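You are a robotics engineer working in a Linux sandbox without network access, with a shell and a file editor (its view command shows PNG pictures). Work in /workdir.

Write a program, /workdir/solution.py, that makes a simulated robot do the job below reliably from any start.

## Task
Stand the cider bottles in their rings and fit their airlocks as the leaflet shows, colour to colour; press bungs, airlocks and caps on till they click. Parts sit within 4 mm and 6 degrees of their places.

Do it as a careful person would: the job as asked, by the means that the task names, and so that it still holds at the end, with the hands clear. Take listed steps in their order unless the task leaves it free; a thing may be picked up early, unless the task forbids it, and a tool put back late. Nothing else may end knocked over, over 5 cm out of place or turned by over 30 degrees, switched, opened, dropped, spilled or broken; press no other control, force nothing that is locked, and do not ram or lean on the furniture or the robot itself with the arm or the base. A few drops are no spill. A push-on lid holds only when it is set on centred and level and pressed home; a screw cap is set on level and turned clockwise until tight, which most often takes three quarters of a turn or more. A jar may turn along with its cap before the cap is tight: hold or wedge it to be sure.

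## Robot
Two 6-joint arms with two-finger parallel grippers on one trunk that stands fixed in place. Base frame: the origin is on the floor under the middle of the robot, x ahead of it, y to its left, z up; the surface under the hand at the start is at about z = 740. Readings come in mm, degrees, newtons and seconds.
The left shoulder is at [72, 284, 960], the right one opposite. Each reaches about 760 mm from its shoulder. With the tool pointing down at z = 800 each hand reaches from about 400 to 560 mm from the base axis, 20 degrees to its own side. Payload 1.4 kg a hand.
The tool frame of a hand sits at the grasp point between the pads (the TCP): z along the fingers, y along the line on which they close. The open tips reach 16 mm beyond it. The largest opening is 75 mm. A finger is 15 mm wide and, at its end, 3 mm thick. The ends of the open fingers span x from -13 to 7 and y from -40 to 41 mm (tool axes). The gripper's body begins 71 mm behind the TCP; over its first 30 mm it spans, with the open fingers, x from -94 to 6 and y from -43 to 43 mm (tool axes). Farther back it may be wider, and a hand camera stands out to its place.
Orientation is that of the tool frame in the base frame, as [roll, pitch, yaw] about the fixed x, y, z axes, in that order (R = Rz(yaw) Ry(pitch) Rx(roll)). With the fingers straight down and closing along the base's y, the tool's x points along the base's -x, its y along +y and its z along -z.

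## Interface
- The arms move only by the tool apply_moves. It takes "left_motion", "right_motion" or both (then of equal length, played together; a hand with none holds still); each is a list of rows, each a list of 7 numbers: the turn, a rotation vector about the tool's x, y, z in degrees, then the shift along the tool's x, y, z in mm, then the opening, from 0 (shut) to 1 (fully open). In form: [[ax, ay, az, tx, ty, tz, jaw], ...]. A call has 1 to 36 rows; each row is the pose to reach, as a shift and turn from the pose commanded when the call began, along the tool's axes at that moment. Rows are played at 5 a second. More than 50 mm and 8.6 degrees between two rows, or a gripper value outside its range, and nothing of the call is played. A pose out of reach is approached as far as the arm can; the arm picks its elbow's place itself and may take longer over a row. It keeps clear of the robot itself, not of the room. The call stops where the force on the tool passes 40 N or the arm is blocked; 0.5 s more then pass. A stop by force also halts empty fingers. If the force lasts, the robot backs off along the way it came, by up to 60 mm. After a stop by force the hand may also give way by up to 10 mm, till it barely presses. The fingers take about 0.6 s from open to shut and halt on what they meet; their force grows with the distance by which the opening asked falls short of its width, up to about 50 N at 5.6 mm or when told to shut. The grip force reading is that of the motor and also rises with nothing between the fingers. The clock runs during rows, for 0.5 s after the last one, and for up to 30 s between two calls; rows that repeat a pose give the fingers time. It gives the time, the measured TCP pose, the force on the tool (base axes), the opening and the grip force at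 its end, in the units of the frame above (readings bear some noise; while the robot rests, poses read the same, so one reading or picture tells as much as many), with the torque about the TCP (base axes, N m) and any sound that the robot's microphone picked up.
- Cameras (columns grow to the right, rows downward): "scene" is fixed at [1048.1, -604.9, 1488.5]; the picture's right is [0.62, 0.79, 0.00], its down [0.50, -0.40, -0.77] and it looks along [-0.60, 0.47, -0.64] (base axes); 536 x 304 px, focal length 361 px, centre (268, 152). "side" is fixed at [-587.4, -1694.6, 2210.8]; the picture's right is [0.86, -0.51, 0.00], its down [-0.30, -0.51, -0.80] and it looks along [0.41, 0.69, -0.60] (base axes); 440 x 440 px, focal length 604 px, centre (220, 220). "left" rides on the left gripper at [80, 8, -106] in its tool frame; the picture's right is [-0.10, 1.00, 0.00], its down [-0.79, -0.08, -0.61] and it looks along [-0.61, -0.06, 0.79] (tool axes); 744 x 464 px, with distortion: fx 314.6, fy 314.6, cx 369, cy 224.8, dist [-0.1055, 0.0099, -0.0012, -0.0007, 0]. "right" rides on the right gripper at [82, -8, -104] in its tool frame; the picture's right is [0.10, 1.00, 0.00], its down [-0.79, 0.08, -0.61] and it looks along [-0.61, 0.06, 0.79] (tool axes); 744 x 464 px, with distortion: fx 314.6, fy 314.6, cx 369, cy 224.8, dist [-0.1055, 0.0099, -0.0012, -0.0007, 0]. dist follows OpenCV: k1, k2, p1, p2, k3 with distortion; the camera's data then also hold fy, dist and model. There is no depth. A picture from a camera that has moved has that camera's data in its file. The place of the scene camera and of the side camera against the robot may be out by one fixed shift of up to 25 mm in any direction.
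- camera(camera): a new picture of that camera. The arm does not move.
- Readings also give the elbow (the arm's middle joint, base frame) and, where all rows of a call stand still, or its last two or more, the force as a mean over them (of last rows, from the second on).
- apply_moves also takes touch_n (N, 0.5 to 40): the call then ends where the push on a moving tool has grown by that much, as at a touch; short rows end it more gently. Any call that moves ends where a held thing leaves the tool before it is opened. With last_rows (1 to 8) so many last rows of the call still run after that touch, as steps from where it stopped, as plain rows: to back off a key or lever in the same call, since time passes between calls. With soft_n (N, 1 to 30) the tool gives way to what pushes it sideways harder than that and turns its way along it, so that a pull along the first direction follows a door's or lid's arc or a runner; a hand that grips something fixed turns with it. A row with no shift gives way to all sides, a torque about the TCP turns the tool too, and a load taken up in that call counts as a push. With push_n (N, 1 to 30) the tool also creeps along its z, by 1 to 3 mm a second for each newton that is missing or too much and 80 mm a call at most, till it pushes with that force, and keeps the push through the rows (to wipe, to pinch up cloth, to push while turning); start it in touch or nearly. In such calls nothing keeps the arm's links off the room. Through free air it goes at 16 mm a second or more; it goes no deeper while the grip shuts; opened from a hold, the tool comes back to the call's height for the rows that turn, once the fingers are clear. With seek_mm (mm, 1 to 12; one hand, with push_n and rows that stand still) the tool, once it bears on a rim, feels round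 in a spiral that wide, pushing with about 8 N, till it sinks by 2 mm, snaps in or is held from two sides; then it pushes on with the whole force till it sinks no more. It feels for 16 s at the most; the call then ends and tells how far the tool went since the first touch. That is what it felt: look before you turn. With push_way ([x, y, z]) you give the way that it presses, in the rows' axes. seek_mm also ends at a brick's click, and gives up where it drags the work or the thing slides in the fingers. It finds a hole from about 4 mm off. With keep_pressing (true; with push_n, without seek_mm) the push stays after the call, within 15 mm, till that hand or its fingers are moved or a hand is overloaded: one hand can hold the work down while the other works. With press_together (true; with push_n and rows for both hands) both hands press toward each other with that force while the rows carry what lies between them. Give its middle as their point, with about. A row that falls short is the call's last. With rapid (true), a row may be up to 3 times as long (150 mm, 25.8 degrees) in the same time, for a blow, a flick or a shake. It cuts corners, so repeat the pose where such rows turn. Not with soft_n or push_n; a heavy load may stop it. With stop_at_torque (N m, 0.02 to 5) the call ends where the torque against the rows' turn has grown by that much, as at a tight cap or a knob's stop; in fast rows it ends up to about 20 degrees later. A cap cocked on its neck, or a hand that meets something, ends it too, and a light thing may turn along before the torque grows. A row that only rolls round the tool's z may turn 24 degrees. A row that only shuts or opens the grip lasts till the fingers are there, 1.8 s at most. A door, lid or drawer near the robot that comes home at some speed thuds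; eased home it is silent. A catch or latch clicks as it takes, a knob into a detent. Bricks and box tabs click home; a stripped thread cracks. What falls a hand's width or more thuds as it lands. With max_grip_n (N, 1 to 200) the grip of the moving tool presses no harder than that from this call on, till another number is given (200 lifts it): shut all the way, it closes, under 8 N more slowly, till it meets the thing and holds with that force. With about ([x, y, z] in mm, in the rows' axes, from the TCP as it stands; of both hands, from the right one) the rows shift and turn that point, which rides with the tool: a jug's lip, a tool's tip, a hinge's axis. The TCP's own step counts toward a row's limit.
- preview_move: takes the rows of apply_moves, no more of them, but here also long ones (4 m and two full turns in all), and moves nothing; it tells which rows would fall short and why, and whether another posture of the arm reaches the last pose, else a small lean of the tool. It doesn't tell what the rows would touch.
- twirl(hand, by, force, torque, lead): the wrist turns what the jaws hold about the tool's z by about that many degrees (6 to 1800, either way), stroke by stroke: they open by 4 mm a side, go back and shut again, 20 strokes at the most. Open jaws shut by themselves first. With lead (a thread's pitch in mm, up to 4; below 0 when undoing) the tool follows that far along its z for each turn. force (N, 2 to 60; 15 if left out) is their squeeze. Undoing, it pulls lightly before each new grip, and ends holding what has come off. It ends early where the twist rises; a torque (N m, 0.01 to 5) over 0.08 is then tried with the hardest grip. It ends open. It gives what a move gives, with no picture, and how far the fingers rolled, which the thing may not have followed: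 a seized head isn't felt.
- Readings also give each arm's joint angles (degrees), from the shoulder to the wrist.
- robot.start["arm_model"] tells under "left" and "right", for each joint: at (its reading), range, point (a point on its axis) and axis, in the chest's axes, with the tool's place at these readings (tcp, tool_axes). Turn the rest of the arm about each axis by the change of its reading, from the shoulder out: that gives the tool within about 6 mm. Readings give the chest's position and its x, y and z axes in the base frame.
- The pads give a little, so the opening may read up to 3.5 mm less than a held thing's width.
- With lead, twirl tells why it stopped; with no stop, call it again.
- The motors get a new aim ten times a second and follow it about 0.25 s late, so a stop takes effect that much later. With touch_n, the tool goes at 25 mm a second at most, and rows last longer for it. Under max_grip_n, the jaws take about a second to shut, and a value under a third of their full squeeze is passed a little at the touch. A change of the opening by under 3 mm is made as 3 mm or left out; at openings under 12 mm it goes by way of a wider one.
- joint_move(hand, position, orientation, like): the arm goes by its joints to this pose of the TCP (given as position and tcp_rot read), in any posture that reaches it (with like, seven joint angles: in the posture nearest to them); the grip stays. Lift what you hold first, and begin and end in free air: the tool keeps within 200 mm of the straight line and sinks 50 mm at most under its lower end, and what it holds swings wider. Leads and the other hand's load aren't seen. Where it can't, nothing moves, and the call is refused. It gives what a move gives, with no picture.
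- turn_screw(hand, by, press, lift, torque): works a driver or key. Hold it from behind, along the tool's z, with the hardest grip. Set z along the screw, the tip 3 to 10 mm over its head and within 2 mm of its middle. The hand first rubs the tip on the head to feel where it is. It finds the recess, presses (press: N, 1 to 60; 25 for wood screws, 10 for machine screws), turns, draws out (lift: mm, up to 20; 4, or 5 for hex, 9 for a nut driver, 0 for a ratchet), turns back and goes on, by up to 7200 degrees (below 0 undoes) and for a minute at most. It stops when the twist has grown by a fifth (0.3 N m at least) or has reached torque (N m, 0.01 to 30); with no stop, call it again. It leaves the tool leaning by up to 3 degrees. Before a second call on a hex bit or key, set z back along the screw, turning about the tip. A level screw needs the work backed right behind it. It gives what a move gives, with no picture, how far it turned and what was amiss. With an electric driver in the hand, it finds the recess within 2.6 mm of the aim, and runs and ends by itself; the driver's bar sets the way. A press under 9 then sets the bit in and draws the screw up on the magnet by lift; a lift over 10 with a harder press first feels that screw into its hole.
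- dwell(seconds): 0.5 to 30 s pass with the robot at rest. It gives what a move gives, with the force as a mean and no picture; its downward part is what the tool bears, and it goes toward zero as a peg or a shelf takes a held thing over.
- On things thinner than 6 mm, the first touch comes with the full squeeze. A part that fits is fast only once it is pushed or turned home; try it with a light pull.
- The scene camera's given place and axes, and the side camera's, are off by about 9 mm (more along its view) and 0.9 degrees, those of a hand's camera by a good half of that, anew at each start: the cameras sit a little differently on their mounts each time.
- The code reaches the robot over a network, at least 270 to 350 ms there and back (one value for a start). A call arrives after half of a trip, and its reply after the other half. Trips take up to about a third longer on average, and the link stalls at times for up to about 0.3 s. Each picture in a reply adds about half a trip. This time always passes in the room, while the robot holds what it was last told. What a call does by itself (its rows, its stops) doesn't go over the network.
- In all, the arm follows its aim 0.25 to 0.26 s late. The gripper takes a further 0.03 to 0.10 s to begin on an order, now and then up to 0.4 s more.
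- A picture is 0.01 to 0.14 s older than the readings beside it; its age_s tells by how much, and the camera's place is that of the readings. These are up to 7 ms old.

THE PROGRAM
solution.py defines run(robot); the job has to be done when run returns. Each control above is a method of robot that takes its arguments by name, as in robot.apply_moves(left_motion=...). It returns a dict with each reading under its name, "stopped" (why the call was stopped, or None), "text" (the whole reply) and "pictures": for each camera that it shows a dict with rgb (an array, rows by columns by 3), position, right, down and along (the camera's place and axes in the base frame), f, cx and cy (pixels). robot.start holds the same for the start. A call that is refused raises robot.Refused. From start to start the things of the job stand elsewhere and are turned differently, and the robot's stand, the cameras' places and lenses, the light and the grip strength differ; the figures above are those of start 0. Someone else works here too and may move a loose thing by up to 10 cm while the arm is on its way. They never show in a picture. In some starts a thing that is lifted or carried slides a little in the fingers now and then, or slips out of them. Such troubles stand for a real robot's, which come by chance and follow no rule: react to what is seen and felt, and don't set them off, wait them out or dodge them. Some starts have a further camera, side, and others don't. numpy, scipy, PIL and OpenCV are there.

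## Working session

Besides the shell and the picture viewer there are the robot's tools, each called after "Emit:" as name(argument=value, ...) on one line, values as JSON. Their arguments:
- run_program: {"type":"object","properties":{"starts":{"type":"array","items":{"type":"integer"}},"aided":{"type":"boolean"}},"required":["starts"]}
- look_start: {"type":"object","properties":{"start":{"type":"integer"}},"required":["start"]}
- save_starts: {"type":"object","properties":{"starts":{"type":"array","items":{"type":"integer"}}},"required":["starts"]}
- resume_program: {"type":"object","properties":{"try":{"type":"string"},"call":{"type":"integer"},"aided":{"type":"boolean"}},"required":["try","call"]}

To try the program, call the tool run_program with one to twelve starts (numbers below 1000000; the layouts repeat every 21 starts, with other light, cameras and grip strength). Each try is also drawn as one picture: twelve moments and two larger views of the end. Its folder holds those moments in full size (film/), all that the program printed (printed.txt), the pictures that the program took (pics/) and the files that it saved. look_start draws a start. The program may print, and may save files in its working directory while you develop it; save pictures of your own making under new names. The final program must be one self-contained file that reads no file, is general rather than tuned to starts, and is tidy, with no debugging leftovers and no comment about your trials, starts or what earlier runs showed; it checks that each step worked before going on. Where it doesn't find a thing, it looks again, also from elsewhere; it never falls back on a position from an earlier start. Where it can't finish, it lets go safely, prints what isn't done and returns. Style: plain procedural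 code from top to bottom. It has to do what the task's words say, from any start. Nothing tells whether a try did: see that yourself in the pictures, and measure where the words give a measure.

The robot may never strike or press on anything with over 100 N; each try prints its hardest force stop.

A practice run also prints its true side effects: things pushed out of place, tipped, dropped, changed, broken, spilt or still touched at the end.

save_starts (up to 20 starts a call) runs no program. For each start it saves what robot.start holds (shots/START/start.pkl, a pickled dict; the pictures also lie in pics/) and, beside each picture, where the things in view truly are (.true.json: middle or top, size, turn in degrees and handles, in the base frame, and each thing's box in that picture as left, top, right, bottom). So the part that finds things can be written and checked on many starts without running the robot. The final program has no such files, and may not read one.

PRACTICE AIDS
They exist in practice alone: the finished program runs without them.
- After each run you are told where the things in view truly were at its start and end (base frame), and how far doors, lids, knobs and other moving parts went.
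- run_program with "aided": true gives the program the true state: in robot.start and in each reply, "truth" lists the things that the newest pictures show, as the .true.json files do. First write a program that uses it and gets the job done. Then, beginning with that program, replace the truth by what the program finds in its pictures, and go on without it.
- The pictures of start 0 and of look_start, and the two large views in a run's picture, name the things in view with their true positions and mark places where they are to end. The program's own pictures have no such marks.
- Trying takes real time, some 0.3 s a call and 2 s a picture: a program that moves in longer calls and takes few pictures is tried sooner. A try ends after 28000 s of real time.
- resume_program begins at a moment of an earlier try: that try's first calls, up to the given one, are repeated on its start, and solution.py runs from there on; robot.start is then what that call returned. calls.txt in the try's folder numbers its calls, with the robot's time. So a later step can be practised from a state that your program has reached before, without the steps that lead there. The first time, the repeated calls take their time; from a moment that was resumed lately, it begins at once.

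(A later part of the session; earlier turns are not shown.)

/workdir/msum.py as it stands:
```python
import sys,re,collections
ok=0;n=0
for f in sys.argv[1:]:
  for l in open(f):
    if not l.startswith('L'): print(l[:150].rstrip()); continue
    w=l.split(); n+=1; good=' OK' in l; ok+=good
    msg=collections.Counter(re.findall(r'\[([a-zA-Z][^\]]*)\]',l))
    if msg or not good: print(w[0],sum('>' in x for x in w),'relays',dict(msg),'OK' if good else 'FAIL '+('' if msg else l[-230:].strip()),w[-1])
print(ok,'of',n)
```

Emit:
run_program(starts=[803334,883017,231033,977563,841254,322139], aided=true)

```text
start 803334: the program ran to its end; ended at 1303 s after 660 calls; force stops 0; side effects: none; picture: runs/071_start803334/film.png
truly, at the start (base frame, mm): red trial bottle middle [316.0, 210.0, 812.0], turned -42.0 degrees; airlock float middle [316.0, -224.0, 762.0], turned 169.0 degrees; green trial bottle middle [641.0, -34.0, 812.0], turned 47.0 degrees; airlock float middle [488.0, -501.0, 762.0], turned 174.0 degrees; blue trial bottle middle [628.0, 107.0, 812.0], turned 46.0 degrees; airlock float middle [739.0, -301.0, 762.0], turned -62.0 degrees; red bung middle [262.0, -297.0, 753.0], turned -41.0 degrees; red airlock middle [524.0, -539.0, 757.0], turned 75.0 degrees; red airlock cap middle [336.0, -394.0, 747.0], turned -163.0 degrees; green bung middle [321.0, -492.0, 753.0], turned -78.0 degrees; green airlock middle [522.0, -249.0, 757.0], turned -110.0 degrees; green airlock cap middle [495.0, -595.0, 747.0], turned 54.0 degrees; blue bung middle [532.0, -426.0, 753.0], turned -126.0 degrees; blue airlock middle [599.0, -146.0, 757.0], turned -10.0 degrees; blue airlock cap middle [463.0, -331.0, 747.0], turned 29.0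 degrees; airlock rack middle [610.0, -350.0, 755.0], turned -90.0 degrees
truly, at the end (base frame, mm): red trial bottle middle [498.0, 50.0, 832.0], turned -67.0 degrees; airlock float middle [499.0, -152.0, 959.0], turned 151.0 degrees; green trial bottle middle [499.0, -51.0, 832.0], turned 53.0 degrees; airlock float middle [498.0, -53.0, 959.0], turned -132.0 degrees; blue trial bottle middle [499.0, -151.0, 832.0], turned 19.0 degrees; airlock float middle [499.0, 47.0, 959.0], turned 14.0 degrees; red bung middle [498.0, 50.0, 906.0], turned -71.0 degrees; red airlock middle [498.0, 50.0, 944.0], turned 26.0 degrees; red airlock cap middle [498.0, 50.0, 983.0], turned -85.0 degrees; green bung middle [499.0, -51.0, 906.0], turned -13.0 degrees; green airlock middle [499.0, -51.0, 944.0], turned 84.0 degrees; green airlock cap middle [499.0, -51.0, 983.0], turned 144.0 degrees; blue bung middle [499.0, -151.0, 906.0], turned -34.0 degrees; blue airlock middle [499.0, -151.0, 944.0], turned -145.0 degrees; blue airlock cap middle [499.0, -151.0, 983.0], turned 53.0 degrees
All three bottles are fitted.
calls 660 pics 146 t 1303 cpu 133

start 883017: the program ran to its end; ended at 1368 s after 669 calls; force stops 0; side effects: none; picture: runs/071_start883017/film.png
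truly, at the start (base frame, mm): red trial bottle middle [308.0, 357.0, 812.0], turned 43.0 degrees; airlock float middle [593.0, 228.0, 762.0], turned -39.0 degrees; green trial bottle middle [421.0, 272.0, 812.0], turned -125.0 degrees; airlock float middle [595.0, -16.0, 762.0], turned 85.0 degrees; blue trial bottle middle [365.0, 156.0, 812.0], turned -176.0 degrees; airlock float middle [710.0, -34.0, 762.0], turned 113.0 degrees; red bung middle [542.0, -431.0, 753.0], turned -129.0 degrees; red airlock middle [469.0, -431.0, 757.0], turned -168.0 degrees; red airlock cap middle [434.0, -288.0, 747.0], turned 81.0 degrees; green bung middle [683.0, -269.0, 753.0], turned -126.0 degrees; green airlock middle [552.0, -303.0, 757.0], turned 151.0 degrees; green airlock cap middle [359.0, 38.0, 747.0], turned -154.0 degrees; blue bung middle [678.0, 39.0, 753.0], turned 162.0 degrees; blue airlock middle [426.0, -196.0, 757.0], turned -142.0 degrees; blue airlock cap middle [282.0, -67.0, 747.0], turned -26.0 degrees; airlock rack middle [610.0, -200.0, 755.0], turned -90.0 degrees
truly, at the end (base frame, mm): red trial bottle middle [500.0, 199.0, 832.0], turned -13.0 degrees; airlock float middle [501.0, 1.0, 959.0], turned 33.0 degrees; green trial bottle middle [499.0, 99.0, 832.0], turned -145.0 degrees; airlock float middle [499.0, 99.0, 959.0], turned 64.0 degrees; blue trial bottle middle [500.0, -1.0, 832.0], turned 162.0 degrees; airlock float middle [500.0, 200.0, 959.0], turned 160.0 degrees; red bung middle [500.0, 199.0, 906.0], turned -38.0 degrees; red airlock middle [500.0, 199.0, 944.0], turned -165.0 degrees; red airlock cap middle [500.0, 199.0, 983.0], turned 126.0 degrees; green bung middle [499.0, 99.0, 906.0], turned -91.0 degrees;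 green airlock middle [499.0, 99.0, 944.0], turned 138.0 degrees; green airlock cap middle [499.0, 99.0, 983.0], turned -115.0 degrees; blue bung middle [500.0, -1.0, 906.0], turned -168.0 degrees; blue airlock middle [500.0, -1.0, 944.0], turned -135.0 degrees; blue airlock cap middle [500.0, -1.0, 983.0], turned 9.0 degrees
white float: it has moved
All three bottles are fitted.
calls 669 pics 154 t 1368 cpu 149

start 231033: the program ran to its end; ended at 1396 s after 710 calls; force stops 0; side effects: none; picture: runs/071_start231033/film.png
truly, at the start (base frame, mm): red trial bottle middle [574.0, 340.0, 812.0], turned 86.0 degrees; airlock float middle [717.0, -146.0, 762.0], turned 38.0 degrees; green trial bottle middle [366.0, 151.0, 812.0], turned -94.0 degrees; airlock float middle [294.0, -199.0, 762.0], turned -13.0 degrees; blue trial bottle middle [342.0, 282.0, 812.0], turned -137.0 degrees; airlock float middle [463.0, -109.0, 762.0], turned -97.0 degrees; red bung middle [544.0, -436.0, 753.0], turned -117.0 degrees; red airlock middle [570.0, -104.0, 757.0], turned -97.0 degrees; red airlock cap middle [445.0, -227.0, 747.0], turned 168.0 degrees; green bung middle [764.0, -349.0, 753.0], turned -106.0 degrees; green airlock middle [726.0, -391.0, 757.0], turned 14.0 degrees; green airlock cap middle [627.0, -37.0, 747.0], turned 1.0 degrees; blue bung middle [487.0, -367.0, 753.0], turned -8.0 degrees; blue airlock middle [621.0, 68.0, 757.0], turned 118.0 degrees; blue airlock cap middle [387.0, -125.0, 747.0], turned -24.0 degrees; airlock rack middle [589.0, -213.0, 755.0], turned -89.0 degrees
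truly, at the end (base frame, mm): red trial bottle middle [499.0, 199.0, 832.0], turned 68.0 degrees; airlock float middle [500.0, 198.0, 959.0], turned 124.0 degrees; green trial bottle middle [501.0, 99.0, 832.0], turned -92.0 degrees; airlock float middle [499.0, -1.0, 959.0], turned 4.0 degrees; blue trial bottle middle [500.0, 1.0, 832.0], turned -177.0 degrees; airlock float middle [502.0, 99.0, 959.0], turned -86.0 degrees; red bung middle [499.0, 199.0, 906.0], turned -32.0 degrees; red airlock middle [499.0, 199.0, 944.0], turned 163.0 degrees; red airlock cap middle [499.0, 199.0, 983.0], turned -151.0 degrees; green bung middle [501.0, 99.0, 906.0], turned -111.0 degrees; green airlock middle [501.0, 99.0, 944.0], turned 137.0 degrees; green airlock cap middle [501.0, 99.0, 983.0], turned 19.0 degrees; blue bung middle [500.0, 1.0, 906.0], turned 36.0 degrees; blue airlock middle [500.0, 1.0, 944.0], turned 127.0 degrees; blue airlock cap middle [500.0, 1.0, 983.0], turned -4.0 degrees
All three bottles are fitted.
calls 710 pics 152 t 1396 cpu 138

start 977563: the program ran to its end; ended at 1673 s after 774 calls; force stops 0; side effects: none; picture: runs/071_start977563/film.png
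truly, at the start (base frame, mm): red trial bottle middle [390.0, 376.0, 812.0], turned -118.0 degrees; airlock float middle [707.0, -4.0, 762.0], turned -167.0 degrees; green trial bottle middle [745.0, 402.0, 812.0], turned -91.0 degrees; airlock float middle [593.0, 29.0, 762.0], turned 72.0 degrees; blue trial bottle middle [653.0, 155.0, 812.0], turned -23.0 degrees; airlock float middle [541.0, -466.0, 762.0], turned 99.0 degrees; red bung middle [312.0, -196.0, 753.0], turned -140.0 degrees; red airlock middle [461.0, -353.0, 757.0], turned 8.0 degrees; red airlock cap middle [393.0, -135.0, 747.0], turned 20.0 degrees; green bung middle [458.0, -161.0, 753.0], turned -125.0 degrees; green airlock middle [689.0, -276.0, 757.0], turned -145.0 degrees; green airlock cap middle [389.0, -361.0, 747.0], turned -111.0 degrees; blue bung middle [491.0, -293.0, 753.0], turned 2.0 degrees; blue airlock middle [703.0, -186.0, 757.0], turned 23.0 degrees; blue airlock cap middle [324.0, -2.0, 747.0], turned 42.0 degrees; airlock rack middle [610.0, -200.0, 755.0], turned -90.0 degrees
truly, at the end (base frame, mm): red trial bottle middle [500.0, 200.0, 832.0], turned -144.0 degrees; airlock float middle [499.0, 201.0, 959.0], turned -103.0 degrees; green trial bottle middle [501.0, 101.0, 832.0], turned -74.0 degrees; airlock float middle [658.0, -109.0, 751.0], turned -141.0 degrees; blue trial bottle middle [499.0, 0.0, 832.0], turned -44.0 degrees; airlock float middle [500.0, 101.0, 959.0], turned -175.0 degrees; red bung middle [500.0, 200.0, 906.0], turned -87.0 degrees; red airlock middle [500.0, 200.0, 944.0], turned 43.0 degrees; red airlock cap middle [500.0, 200.0, 983.0], turned 60.0 degrees; green bung middle [501.0, 101.0, 906.0], turned -98.0 degrees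; green airlock middle [501.0, 101.0, 944.0], turned 174.0 degrees; green airlock cap middle [501.0, 101.0, 983.0], turned -57.0 degrees; blue bung middle [499.0, 0.0, 906.0], turned 41.0 degrees; blue airlock middle [499.0, 0.0, 944.0], turned -128.0 degrees; blue airlock cap middle [499.0, 0.0, 983.0], turned 58.0 degrees
blue bung: it did not come along
white float: no hand can get at it
white float: no hand can get at it
white float: no place to look from
blue cap: its seat has moved
All three bottles are fitted.
calls 774 pics 170 t 1672 cpu 211

start 841254: the program ran to its end; ended at 1551 s after 789 calls; force stops 1, the hardest at 40 N; side effects: none; picture: runs/071_start841254/film.png
truly, at the start (base frame, mm): red trial bottle middle [386.0, 257.0, 812.0], turned -85.0 degrees; airlock float middle [710.0, -216.0, 762.0], turned -72.0 degrees; green trial bottle middle [644.0, -39.0, 812.0], turned -142.0 degrees; airlock float middle [437.0, -245.0, 762.0], turned -77.0 degrees; blue trial bottle middle [624.0, 81.0, 812.0], turned -90.0 degrees; airlock float middle [697.0, -117.0, 762.0], turned -122.0 degrees; red bung middle [720.0, -417.0, 753.0], turned -53.0 degrees; red airlock middle [590.0, -154.0, 757.0], turned -4.0 degrees; red airlock cap middle [329.0, -166.0, 747.0], turned -23.0 degrees; green bung middle [652.0, -175.0, 753.0], turned -172.0 degrees; green airlock middle [536.0, -448.0, 757.0], turned 6.0 degrees; green airlock cap middle [492.0, -462.0, 747.0], turned -111.0 degrees; blue bung middle [418.0, -416.0, 753.0], turned -42.0 degrees; blue airlock middle [415.0, -548.0, 757.0], turned 32.0 degrees; blue airlock cap middle [379.0, -92.0, 747.0], turned -53.0 degrees
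truly, at the end (base frame, mm): red trial bottle middle [499.0, 50.0, 832.0], turned -107.0 degrees; airlock float middle [498.0, 49.0, 959.0], turned -37.0 degrees; green trial bottle middle [500.0, -50.0, 832.0], turned -157.0 degrees; airlock float middle [498.0, -51.0, 959.0], turned -54.0 degrees; blue trial bottle middle [499.0, -150.0, 832.0], turned -115.0 degrees; airlock float middle [500.0, -149.0, 959.0], turned 87.0 degrees; red bung middle [499.0, 50.0, 906.0], turned 60.0 degrees; red airlock middle [499.0, 50.0, 944.0], turned -129.0 degrees; red airlock cap middle [499.0, 50.0, 983.0], turned 7.0 degrees; green bung middle [500.0, -50.0, 906.0], turned -166.0 degrees; green airlock middle [500.0, -50.0, 944.0], turned -97.0 degrees; green airlock cap middle [500.0, -50.0, 983.0], turned -54.0 degrees; blue bung middle [499.0, -150.0, 906.0], turned -4.0 degrees; blue airlock middle [499.0, -150.0, 944.0], turned -148.0 degrees; blue airlock cap middle [499.0, -150.0, 983.0], turned -66.0 degrees
white float: no hand can get at it
white float: no hand can get at it
white float: stopped in row 1 (right hand): the force on the tool passed its limit at 40 N (the readings are f
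white float: no hand can get at it
white float: it did not come along
white float: it has moved
green cap: it has moved
All three bottles are fitted.
calls 789 pics 183 t 1551 cpu 200

start 322139: the program ran to its end; ended at 1380 s after 685 calls; force stops 0; side effects: none; picture: runs/071_start322139/film.png
truly, at the start (base frame, mm): red trial bottle middle [477.0, 330.0, 812.0], turned 156.0 degrees; airlock float middle [706.0, -69.0, 762.0], turned 98.0 degrees; green trial bottle middle [364.0, 179.0, 812.0], turned 60.0 degrees; airlock float middle [637.0, 36.0, 762.0], turned -93.0 degrees; blue trial bottle middle [616.0, 133.0, 812.0], turned -61.0 degrees; airlock float middle [279.0, -333.0, 762.0], turned 175.0 degrees; red bung middle [635.0, -102.0, 753.0], turned 169.0 degrees; red airlock middle [568.0, -406.0, 757.0], turned 13.0 degrees; red airlock cap middle [309.0, -57.0, 747.0], turned -40.0 degrees; green bung middle [681.0, -489.0, 753.0], turned -74.0 degrees; green airlock middle [447.0, -449.0, 757.0], turned 19.0 degrees; green airlock cap middle [367.0, -346.0, 747.0], turned -127.0 degrees; blue bung middle [490.0, -554.0, 753.0], turned 2.0 degrees; blue airlock middle [374.0, -353.0, 771.0], turned 130.0 degrees; blue airlock cap middle [350.0, 70.0, 747.0], turned 81.0 degrees; airlock rack middle [613.0, -329.0, 755.0], turned -86.0 degrees
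truly, at the end (base frame, mm): red trial bottle middle [501.0, 100.0, 832.0], turned 127.0 degrees; airlock float middle [502.0, 99.0, 959.0], turned 110.0 degrees; green trial bottle middle [501.0, 0.0, 832.0], turned 36.0 degrees; airlock float middle [504.0, 0.0, 959.0], turned -56.0 degrees; blue trial bottle middle [500.0, -100.0, 832.0], turned -75.0 degrees; airlock float middle [501.0, -99.0, 959.0], turned -100.0 degrees; red bung middle [501.0, 100.0, 906.0], turned 163.0 degrees; red airlock middle [501.0, 100.0, 944.0], turned 101.0 degrees; red airlock cap middle [501.0, 100.0, 983.0], turned -9.0 degrees; green bung middle [501.0, 0.0, 906.0], turned -23.0 degrees; green airlock middle [501.0, 0.0, 944.0], turned -18.0 degrees; green airlock cap middle [501.0, 0.0, 983.0], turned -84.0 degrees; blue bung middle [500.0, -100.0, 906.0], turned 53.0 degrees; blue airlock middle [500.0, -100.0, 944.0], turned -146.0 degrees; blue airlock cap middle [500.0, -100.0, 983.0], turned 70.0 degrees
red airlock: it has moved
green airlock: it has moved
All three bottles are fitted.
calls 685 pics 159 t 1380 cpu 142
```

```bash
cd /workdir && cp final_069.py solution.py && ls runs | tail -20 && grep -n "STRESS\|PRINT" runs/071_start977563/trace.txt | head -60; ls /tmp/sdone; python msum.py /tmp/s1.txt /tmp/s2.txt | tail -20
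```

```text
068_start831950
068_start851755
069_start245987
069_start287440
069_start377674
069_start484318
069_start568440
069_start582215
069_start660753
069_start772377
069_start824195
069_start860891
069_start884304
070_start860891
071_start231033
071_start322139
071_start803334
071_start841254
071_start883017
071_start977563
15: 37   80.7 STRESS steep bot-g True
71:139  293.0 STRESS tow bun-b True [ 486. -294.  752.] ('right', array([ 486., -317.,  778.]), array([ 0.34,  0.  , -0.94]), array([ 0.01, -1.  , -0.  ]), array([-9., 49., -0.]))
78:148  327.4 PRINT blue bung: it did not come along
235:445  905.2 STRESS tow flo-w False [704.  -6. 761.] ('right', array([709.,  -2., 792.]), array([ 0.74,  0.19, -0.64]), array([-0.25,  0.97, -0.  ]), array([-45., -21.,  -0.]))
268:498 1036.5 STRESS tow flo-w False [591.  28. 762.] ('right', array([583.,  -0., 790.]), array([ 0.2 ,  0.83, -0.52]), array([-0.59, -0.32, -0.74]), array([15., 48.,  0.]))
275:506 1065.5 PRINT white float: no hand can get at it
277:507 1069.0 PRINT white float: no hand can get at it
285:530 1141.2 PRINT white float: no place to look from
287:530 1141.2 STRESS tow flo-w True [ 536. -470.  763.] ('right', array([ 540., -453.,  799.]), array([ 0.3 , -0.17, -0.94]), array([-0.49, -0.87, -0.  ]), array([-25., -43.,   0.]))
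341:615 1347.2 STRESS tow cap-b True [320.  -3. 747.] ('right', array([301.,  14., 768.]), array([ 0.23,  0.26, -0.94]), array([ 0.75, -0.66, -0.  ]), array([ 31., -39.,  -0.]))
356:640 1423.6 PRINT blue cap: its seat has moved
421:774 1672.5 PRINT All three bottles are fitted.
/tmp/sdone
L304 3 relays {} FAIL bot-r:l36 bot-b:l36 bot-g:l32 bun-g:r48 bun-r:l46 bun-b:l16 air-g:l20> air-g:l-16 air-r:r32> air-r:l-12 air-b:r-20 flo-w:l28 NOPATH[-19. 541. 816. -40.  28.   0.][   0.  356. 1039.   -0.   28.   -0.][10. 13.] | 268c 1654r 78p 68s 68s
39 of 40
```

```bash
cd /workdir && wc -l src/*.py && cat src/6_job.py | sed -n 1,420p
```

```text
   239 src/1_model.py
   528 src/2_see.py
   346 src/3_find.py
   523 src/4_plan.py
   276 src/5_move.py
   491 src/6_job.py
  2403 total


# ---------------------------------------------------------------- taking and putting down

def pick(thing, grasp):
    """Take a thing up, checking by eye that it is still there and by touch that it is held."""
    arm = grasp.arm
    planned = goal = compose(ground_frame(thing.pose), grasp.tool)
    arm.jaw = grasp.width / 75
    travel(arm, (goal[0] + STANDOFF * way_back(goal[1], thing.kind), goal[1]))
    for back in (22, 0):
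        loosen(thing, [1, 1, 0, 0, 0, 0])
        view = look(arm, thing)
        if not thing.seen and (back or outline(view, thing, thing.pose).share > 0.5):
            forget(thing)
            raise Setback("it is not where it was")
        goal = compose(ground_frame(thing.pose), grasp.tool)
        if norm(goal[0] - planned[0]) > 10 or norm(angles(goal[1].T @ planned[1])) > 10:
            raise Setback("it has moved")
        if freedom(joints_for(arm, *goal)) < 1:
            raise Setback("it is barely in reach")
        way = [(goal[0] + short * way_back(goal[1], thing.kind), goal[1]) for short in (back, 0, 11)]
        if min(room_at(arm, pose, grasp.width, thing) for pose in way) < -2:
            raise Setback("something is in the way")
        glide(arm, way[0])
    settle(arm, goal, 0.9, 4)
    miss = compose(invert(tool_pose(arm)), goal)[0]
    if norm(miss) > 5:
        raise Setback("the fingers did not get round it")
    set_jaws(arm, 0, max_grip_n=HOLD[thing.kind][2])
    if not (-8 if thing.kind == "bung" else -4) < arm.width - grasp.girth < 5:
        set_jaws(arm, grasp.width)
        raise Setback("the fingers missed it")
    assume(thing, (grasp.held[0] + miss * [1, 0, 1], grasp.held[1]), [1, 0.7, 1, 1.5, 3, 1.5], arm)
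    arm.load, arm.burden = thing, BOTTLE_WEIGHT * (thing.kind == "bottle")
    thing.seat, thing.nudge, thing.propped, world.clicked = None, 0.0, False, False
    glide(arm, (goal[0] + 35 * Z, goal[1]), 6)
    check_load(arm)


def lose_load(arm):
    """Note that the held part has gone: into its seat if it was right above it, else to somewhere below."""
    thing, seat = arm.load, seat_for(arm.load)
    if norm((foot_of(arm) - seat.pose[0])[:2]) < 10:
        set_on(thing, seat)
    else:
        forget(thing)
    arm.load, arm.burden, arm.trim = None, 0.0, np.zeros(6)


def check_load(arm):
    if arm.width < 6:
        lose_load(arm)
        raise Setback("it slipped from the fingers")
    loosen(arm.load, [0.3, 0.1, 0.3, 0.3, 0.7, 0.3])


def carrying(arm, foot, axis, R):
    """The tool pose, turned about as R, at which the held thing has this foot and axis."""
    return holding(arm.load.pose, foot, aligning(R @ arm.load.pose[1][:, 2], axis) @ R)


def let_go(arm, sigma):
    """Open the fingers where the held thing is and draw back, from a bottle's belly till they no longer flank it."""
    thing, (p, R) = arm.load, tool_pose(arm)
    assume(thing, compose((p, R), thing.pose), sigma)
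    if arm.burden:
        arm.burden, arm.trim = 0.0, np.zeros(6)
        glide(arm, (p, R))
    arm.load, shut = None, arm.width
    set_jaws(arm, shut + 20)
    if arm.width < shut + 6:  # the fingertips are caught inside a rim
        set_jaws(arm, shut)
        glide(arm, (p + 8 * Z, R), 4)
        set_jaws(arm, shut + 20)
    glide(arm, (p + (70 * way_back(R) if shut > 50 else 30 * way_back(R, thing.kind)), R))


def foot_of(arm):
    return compose(tool_pose(arm), arm.load.pose)[0]


def drag(arm, way):
    """Bear down lightly at the first of these tool poses and keep that up through the others."""
    way = [(way[0][0] + 4 * Z, way[0][1]), way[0], way[0], *way, way[-1], way[-1]]
    forces = np.r_[0, 0.3, 0.7, np.ones(len(way) - 3)] * DRAGGING_PUSH
    commands = [command_for(arm, pose) for pose in way]
    play(arm, [q + force * bearing(arm, q, pose[0]) for q, force, pose in zip(commands, forces, way)])


def tip_over(arm, pose, axis):
    """Right a cap on edge: dragged along the table, it swivels in an eased grip as the hand leans over and back."""
    pivot, forth = pose[0] + pose[1][:, 2] * HOLD["cap"][1], -unit(axis * [1, 1, 0])
    stages = tipping(place_of(arm, pose)[4], np.sign(np.cross(pose[1][:, 1], Z) @ forth))
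    stages = [*np.linspace(0 * X, stages[0], 8), *np.linspace(stages[0], stages[1], 23)[1:], *stages[2:]]
    way = [moved(swung(pose, pivot, np.cross(forth, Z) * swing), np.r_[forth * pull + Z * lift, 0 * X])
           for pull, swing, lift in stages]
    set_jaws(arm, 0, max_grip_n=TIPPING_GRIP)
    drag(arm, way[:-3])
    for step in way[-3:]:
        glide(arm, step, 4)
    set_jaws(arm, 0, max_grip_n=HOLD["cap"][2])


def put_down(arm, keep_clear=None):
    """Put the held thing on the table where it is easy to take again."""
    thing = arm.load
    look(arm, thing)
    (foot, attitude), rest, R = resting_place(arm, thing, next_base(thing), future(thing.kind, thing), keep_clear)
    travel(arm, carrying(arm, foot + 25 * Z, attitude[:, 2], R))
    check_load(arm)
    look(arm, thing)
    above = carrying(arm, foot + 6 * Z, attitude[:, 2], R)
    glide(arm, above)
    settle(arm, above, 1.5)
    down, fall = carrying(arm, foot - 0.8 * Z, attitude[:, 2], R), between(attitude[:, 2], rest[1][:, 2])
    if fall > 60:
        tip_over(arm, down, attitude[:, 2])
    else:
        glide(arm, down, 3)
    let_go(arm, [1] * 6)
    thing.laid_ready, spread = thing.kind != "bottle", 3 + min(fall, 30) / 6
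    assume(thing, rest, [spread, spread, 0.4, 0.3, 0.3, 0] if is_standing(rest) else [spread, spread, 1, 2, 2, 5])
    if fall > 60:
        look(arm, thing)


def tow(thing, arm, pose, pull):
    """Drag a part closer with the shut fingertips resting on it."""
    (p, R), planned = pose, middle_of(thing)
    arm.jaw = 0.6
    travel(arm, (p + 45 * way_back(R), R))
    loosen(thing, [1, 1, 0, 0, 0, 0])
    look(arm, thing)
    if not thing.seen:
        forget(thing)
        raise Setback("it is not where it was")
    if norm(middle_of(thing) - planned) > 10:
        raise Setback("it has moved")
    p, arm.jaw = p + middle_of(thing) - planned, 0.0
    glide(arm, (p + 12 * Z, R))
    settle(arm, (p + 12 * Z, R), 2)
    drag(arm, [(p + pull * share, R) for share in np.r_[0, eased(14)]])
    play(arm, [command_for(arm, (p + pull + Z * up, R)) for up in (0, 10, 25, 40)])
    set_jaws(arm, 45)
    assume(thing, moved(thing.pose, np.r_[pull, 0 * X]), [5, 5, 0.4, 0.3, 0.3, 0 if is_standing(thing.pose) else 10])
    look(arm, thing)
    if not thing.seen:
        forget(thing)
    elif norm(middle_of(thing) - planned) < 15:
        raise Setback("it did not come along")


def relay(thing, keep_clear=None, depth=0):
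    """Bring a thing to a handier place, first taking away what is in the way."""
    for planner in (any_grasp, towing):
        way = planner(thing, scene(thing))
        if way and planner is towing:
            return tow(thing, *way)
        if way:
            pick(thing, way)
            return put_down(way.arm, keep_clear)
        others = sorted((other for other in loose_things() if other is not thing and other.pose),
                        key=lambda other: norm(middle_of(other) - middle_of(thing)))[:7]
        if depth < 2 and planner(thing, scene(thing, *others)):
            for other in others[::-1]:
                rest = [kept for kept in others if kept is not other]
                if planner(thing, scene(thing, *rest)):
                    others = rest
            return relay(min(others, key=lambda other: any_grasp(other, scene(other)) is None), thing, depth + 1)
    thing.nudge = min(thing.nudge + 1.5, 7.5)
    if thing.failures % 2:
        forget(thing)
    raise Setback("no hand can get at it")


# ---------------------------------------------------------------- fitting

# Where to try a seat's mouth, one after another: so far beyond and to the left of where it is seen.
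DODGES = ((0, 0), (1.5, 0), (-1.5, 0), (3, 0), (-3, 0), (-0.8, 1.3), (-0.8, -1.3), (0.8, 1.3), (0.8, -1.3), (0, 0),
          (-3, 1.5), (-3, -1.5), (3, 1.5), (3, -1.5))
LEAD = {"bottle": 0, "bung": 0.7, "airlock": -0.7, "float": 1.6, "cap": -0.3}  # how much farther off a held part looks
PROUD = {"bottle": 9, "bung": 6, "airlock": 8, "float": 5, "cap": 4.5}         # how high it may stay once it is in


def loose_things():
    return [thing for thing in world.things if thing.kind in STEPS and not thing.seat]


def seat_for(thing):
    """The ring or bottle on which a part belongs."""
    if thing.kind == "float":
        return next(the("bottle", colour) for colour in COLOURS if "float" not in the("bottle", colour).stack)
    return the("ring" if thing.kind == "bottle" else "bottle", thing.colour)


def next_base(thing):
    return the("ring", seat_for(thing).colour).pose[0]


def future(kind, thing):
    """The solids that a part of this kind may have to keep clear of when its turn comes."""
    solids = scene(*[other for other in world.things if other.kind in STEPS])
    for colour in COLOURS:
        stack = STEPS[:STEPS.index(kind) + (colour != seat_for(thing).colour)]
        solids += solids_of(the("bottle", colour), STACK_SPARE, the("ring", colour).pose, stack) if stack else []
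    return solids


def set_on(thing, seat):
    thing.seat, lean = seat, LEAN[thing.kind]
    assume(thing, (on_axis(seat, SEAT[thing.kind]), np.eye(3)), [1.5, 1.5, 1, lean, lean, 0])


def check_seated(view, thing):
    """Make sure that a picture shows a part straight on its seat."""
    if not thing.seen and not find_askew(view, thing):
        forget(thing)
        raise Setback("it is not on its seat")
    if norm(thing.pose[0] - on_axis(thing.seat, SEAT[thing.kind])) > 6 or between(thing.pose[1][:, 2], Z) > 12:
        thing.seat = None
        raise Setback("it sits askew")


def seek(thing):
    """Look for a part: on its seat, if it was last seen there, and then on the table."""
    seat, kind, last_seen = seat_for(thing), thing.kind, thing.last_seen
    due = kind == "bottle" or seat.fitted and STEPS[len(seat.stack)] == kind != "float"
    if due and last_seen is not None and norm((last_seen - seat.pose[0])[:2]) < 60:
        thing.lost, spot = False, on_axis(seat, SEAT[kind] + LENGTH[kind] / 2)
        for swing in (0, 50):
            view = look_at(spot, heading(spot - nearest_arm(spot).base) + swing, seat)
            set_on(thing, seat)
            mark_hidden(view)
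            if find_askew(view, thing):
                return
            thing.pose = thing.seat = None
    search(thing)


def take_aim(arm, seat, R):
    """Hover over a seat till the picture shows the held part straight above it."""
    height = MOUTH[arm.load.kind] + HOVER
    for _ in range(3):
        over = carrying(arm, on_axis(seat, height), Z, R)
        if room_at(arm, over, arm.width) < 0:
            raise Setback("it lies badly in the fingers")
        glide(arm, over)
        check_load(arm)
        stood = seat.pose[0]
        look(arm, arm.load, seat)
        if norm(seat.pose[0] - stood) > 8:
            raise Setback("its seat has moved")
        if norm(carrying(arm, on_axis(seat, height), Z, R)[0] - over[0]) < 3:
            break
    if not arm.load.seen:
        raise Setback("the held part is not seen")


def dip(arm, mouth, R):
    """Lower the held part straight into a mouth, a little way."""
    close = carrying(arm, mouth + 4 * Z, Z, R)
    glide(arm, close, 5)
    settle(arm, close, 1.0 if arm.load.kind == "float" else 0.6, 5)
    play(arm, [command_for(arm, carrying(arm, mouth - Z * depth, Z, R)) for depth in (0.5, 5)])


def hook_on(arm, mouth, R):
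    """Hook the near edge of the held cap over a rim, draw it up against the cup and swing it down."""
    ahead = level(heading(R[:, 1]) - 90)
    steps = ((-4, 9, 1), (-4, 1.5, 1), (-1, 1.2, 1), (2, 1, 1), (2, 0, 0.7), (2, -1.5, 0.4), (1.5, -3, 0.1), (1, -5, 0))
    poses = [carrying(arm, mouth + forth * ahead + up * Z, Z - ahead * share * np.tan(np.radians(HOOK)), R)
             for forth, up, share in steps]
    glide(arm, poses[0], 5)
    glide(arm, poses[1], 4)
    settle(arm, poses[1], 0.8)
    play(arm, [command_for(arm, pose) for pose in poses[2:]])


def sink(arm, seat, R, dodge):
    """Lower a part that has entered its seat all the way; tells whether it went down, and straight."""
    thing, height = arm.load, RELEASE[arm.load.kind]
    if thing.kind == "float":  # the fingertips have to stay out of the cup
        height = max(height, MOUTH["float"] + 8 - ((FINGER_EDGE - thing.pose[0]) @ thing.pose[1][:, 2]).min())
    goal = on_axis(seat, height)
    glide(arm, carrying(arm, goal - Z + dodge, Z, R), 3)
    if thing.kind != "float":
        loosen(thing, [1.5, 0.3, 1.5, 1, 4, 1])
        look(arm, thing, seat)
    foot, attitude = compose(tool_pose(arm), thing.pose)
    if (foot - goal)[2] < PROUD[thing.kind] and between(attitude[:, 2], Z) < 8:
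        return True
    glide(arm, moved(tool_pose(arm), np.r_[12 * Z, 0 * X]), 4)
    return False


def insert(arm, seat):
    """Set the held part on its seat, aiming by eye and feeling round where it lands on the rim."""
    thing = arm.load
    kind = thing.kind
    look(arm, thing)
    way = fitting(arm, kind, thing.pose, seat.pose[0], scene(), 2)
    if way is None:
        raise Setback("it lies badly in the fingers")
    R = way[1]
    ahead, left = level(heading(R[:, 1]) - np.array([90, 0]))
    travel(arm, carrying(arm, on_axis(seat, MOUTH[kind] + HOVER) - 30 * ahead, Z, R))
    check_load(arm)
    loosen(seat, [0.7, 0.7, 0, 0, 0, 0])
    view = look(arm, thing, seat)
    missed = not seat.seen and kind != "bottle" and outline(view, seat, seat.pose).share > 0.5
    for count, (forth, across) in enumerate(DODGES):
        take_aim(arm, seat, R)
        if count == 0 and missed and not seat.seen:
            raise Setback("its bottle is not seen")
        if room_at(arm, carrying(arm, on_axis(seat, RELEASE[kind]), Z, R), GIRTH[kind] + 20) < -3:
            raise Setback("it lies badly in the fingers")
        dodge = (forth * ahead + across * left) * (1.5 if kind in ("bottle", "float") else 1) + LEAD[kind] * ahead
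        mouth = on_axis(seat, MOUTH[kind]) + dodge
        (hook_on if kind == "cap" and count % 4 != 3 else dip)(arm, mouth, R)
        if (mouth - foot_of(arm))[2] > (3.3 if kind == "float" else 2) and sink(arm, seat, R, dodge / 2):
            let_go(arm, [1] * 6)
            return set_on(thing, seat)
        loosen(thing, [0.2, 0, 0.2, 0, 2, 0])
    thing.ends_known = kind != "float"
    raise Setback("it does not go in")


def push_until_click(arm, lever):
    """Push down ever harder at this point of the tool, holding it steady sideways, then ease off."""
    start, (p, R) = arm.command, arm.reading
    point = p + R @ lever
    J = jacobian(arm, read_joints(arm), point)
    push, steer = bearing(arm, read_joints(arm), point), np.zeros(6)
    for force in np.arange(3, 43, 3):
        play(arm, [start + push * (force - 1.5) + steer, start + push * force + steer])
        if world.clicked:
            break
        now = arm.reading
        drift = np.r_[(point - now[0] - now[1] @ lever) * [1, 1, 0], angles(R @ now[1].T) / 2]
        steer += 0.7 * np.linalg.lstsq(J, drift, rcond=None)[0]
    play(arm, [start + (arm.command - start) * share for share in np.linspace(0.9, 0, 8)])


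def press(thing, handy):
    """Press a part that sits on its stack till it clicks."""
    kind, bottle = thing.kind, thing.seat
    arm, (p, R), width = pressing(kind, bottle.pose[0], scene(thing, bottle), handy)
    offset = p - bottle.pose[0] - Z * SEAT[kind]
    arm.jaw = width / 75
    travel(arm, (p + Z * PRESS_GAP[kind], R))
    check_seated(look(arm, thing, bottle), thing)
    if world.clicked:  # it went home in a move that was then stopped
        return
    lean = aligning(Z, thing.pose[1][:, 2])
    goal = compose((thing.pose[0], lean), (offset + Z * 4 * (kind != "airlock"), R))
    glide(arm, goal, 6)
    settle(arm, goal, 1.0)
    if kind == "airlock":
        set_jaws(arm, 0, max_grip_n=35)
    glide(arm, (on_axis(bottle, SEAT[kind]) + offset, R), 2)
    push_until_click(arm, R.T @ (Z * PRESS[kind][0] - offset))
    if kind == "airlock":
        set_jaws(arm, width)
    glide(arm, (p + Z * PRESS_GAP[kind], R))
    loosen(bottle, [0.7, 0.7, 0, 0, 0, 0])
    if not world.clicked:
        raise Setback("no click")


def confirm(thing, arm):
    """Make sure that a part which has been set on its seat is home, and count it to its stack."""
    if thing.kind in PRESS:
        press(thing, arm)
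    elif thing.kind == "bottle":
        check_seated(look(arm, thing), thing)
    else:
        cup = on_axis(thing.seat, MOUTH["float"])
        views = (look_at(cup, heading(cup - arm.base) + swing, thing.seat) for swing in (0, 50))
        if not any(thing.seat.seen and shows_float(view, thing.seat) for view in views):
            forget(thing)
            raise Setback("it is not in its cup")
    if thing.kind != "bottle":
        thing.seat.stack.append(thing.kind)
        thing.pose = None
    thing.fitted, world.clicked = True, False


# ---------------------------------------------------------------- the job

def endangered():
    """A loose part that would be hard to get at once the bottles and their fittings stand in its way."""
    for thing in loose_things():
        if thing.pose and thing.failures < 4 and norm(thing.pose[0] - thing.safe_at) > 5:
            later = any_grasp(thing, future(thing.kind, thing))
            now = later and later.cost > 6 and any_grasp(thing, scene(thing))
            if not later or (now and now.cost < later.cost - 3):
                return thing
            thing.safe_at = thing.pose[0]


def advance(thing):
    """Take the next step with this part."""
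    if thing.seat:
        return confirm(thing, min(world.arms, key=lambda arm: arm.parked))
    if not thing.pose:
        return seek(thing)
    seat, solids = seat_for(thing), scene(thing)
    grasp = first_reachable(thing, direct_grasps(thing, thing.pose, seat.pose[0], solids, solids), solids)
    if not grasp:
        thing.failures += thing.laid_ready
        return relay(thing)
    fallen = is_fallen_bottle(thing, thing.pose)
    pick(thing, grasp)
    return put_down(grasp.arm) if fallen else insert(grasp.arm, seat)


def recover():
    """After a setback, note what has left the fingers and lift the working hand clear."""
    for arm in world.arms:
```

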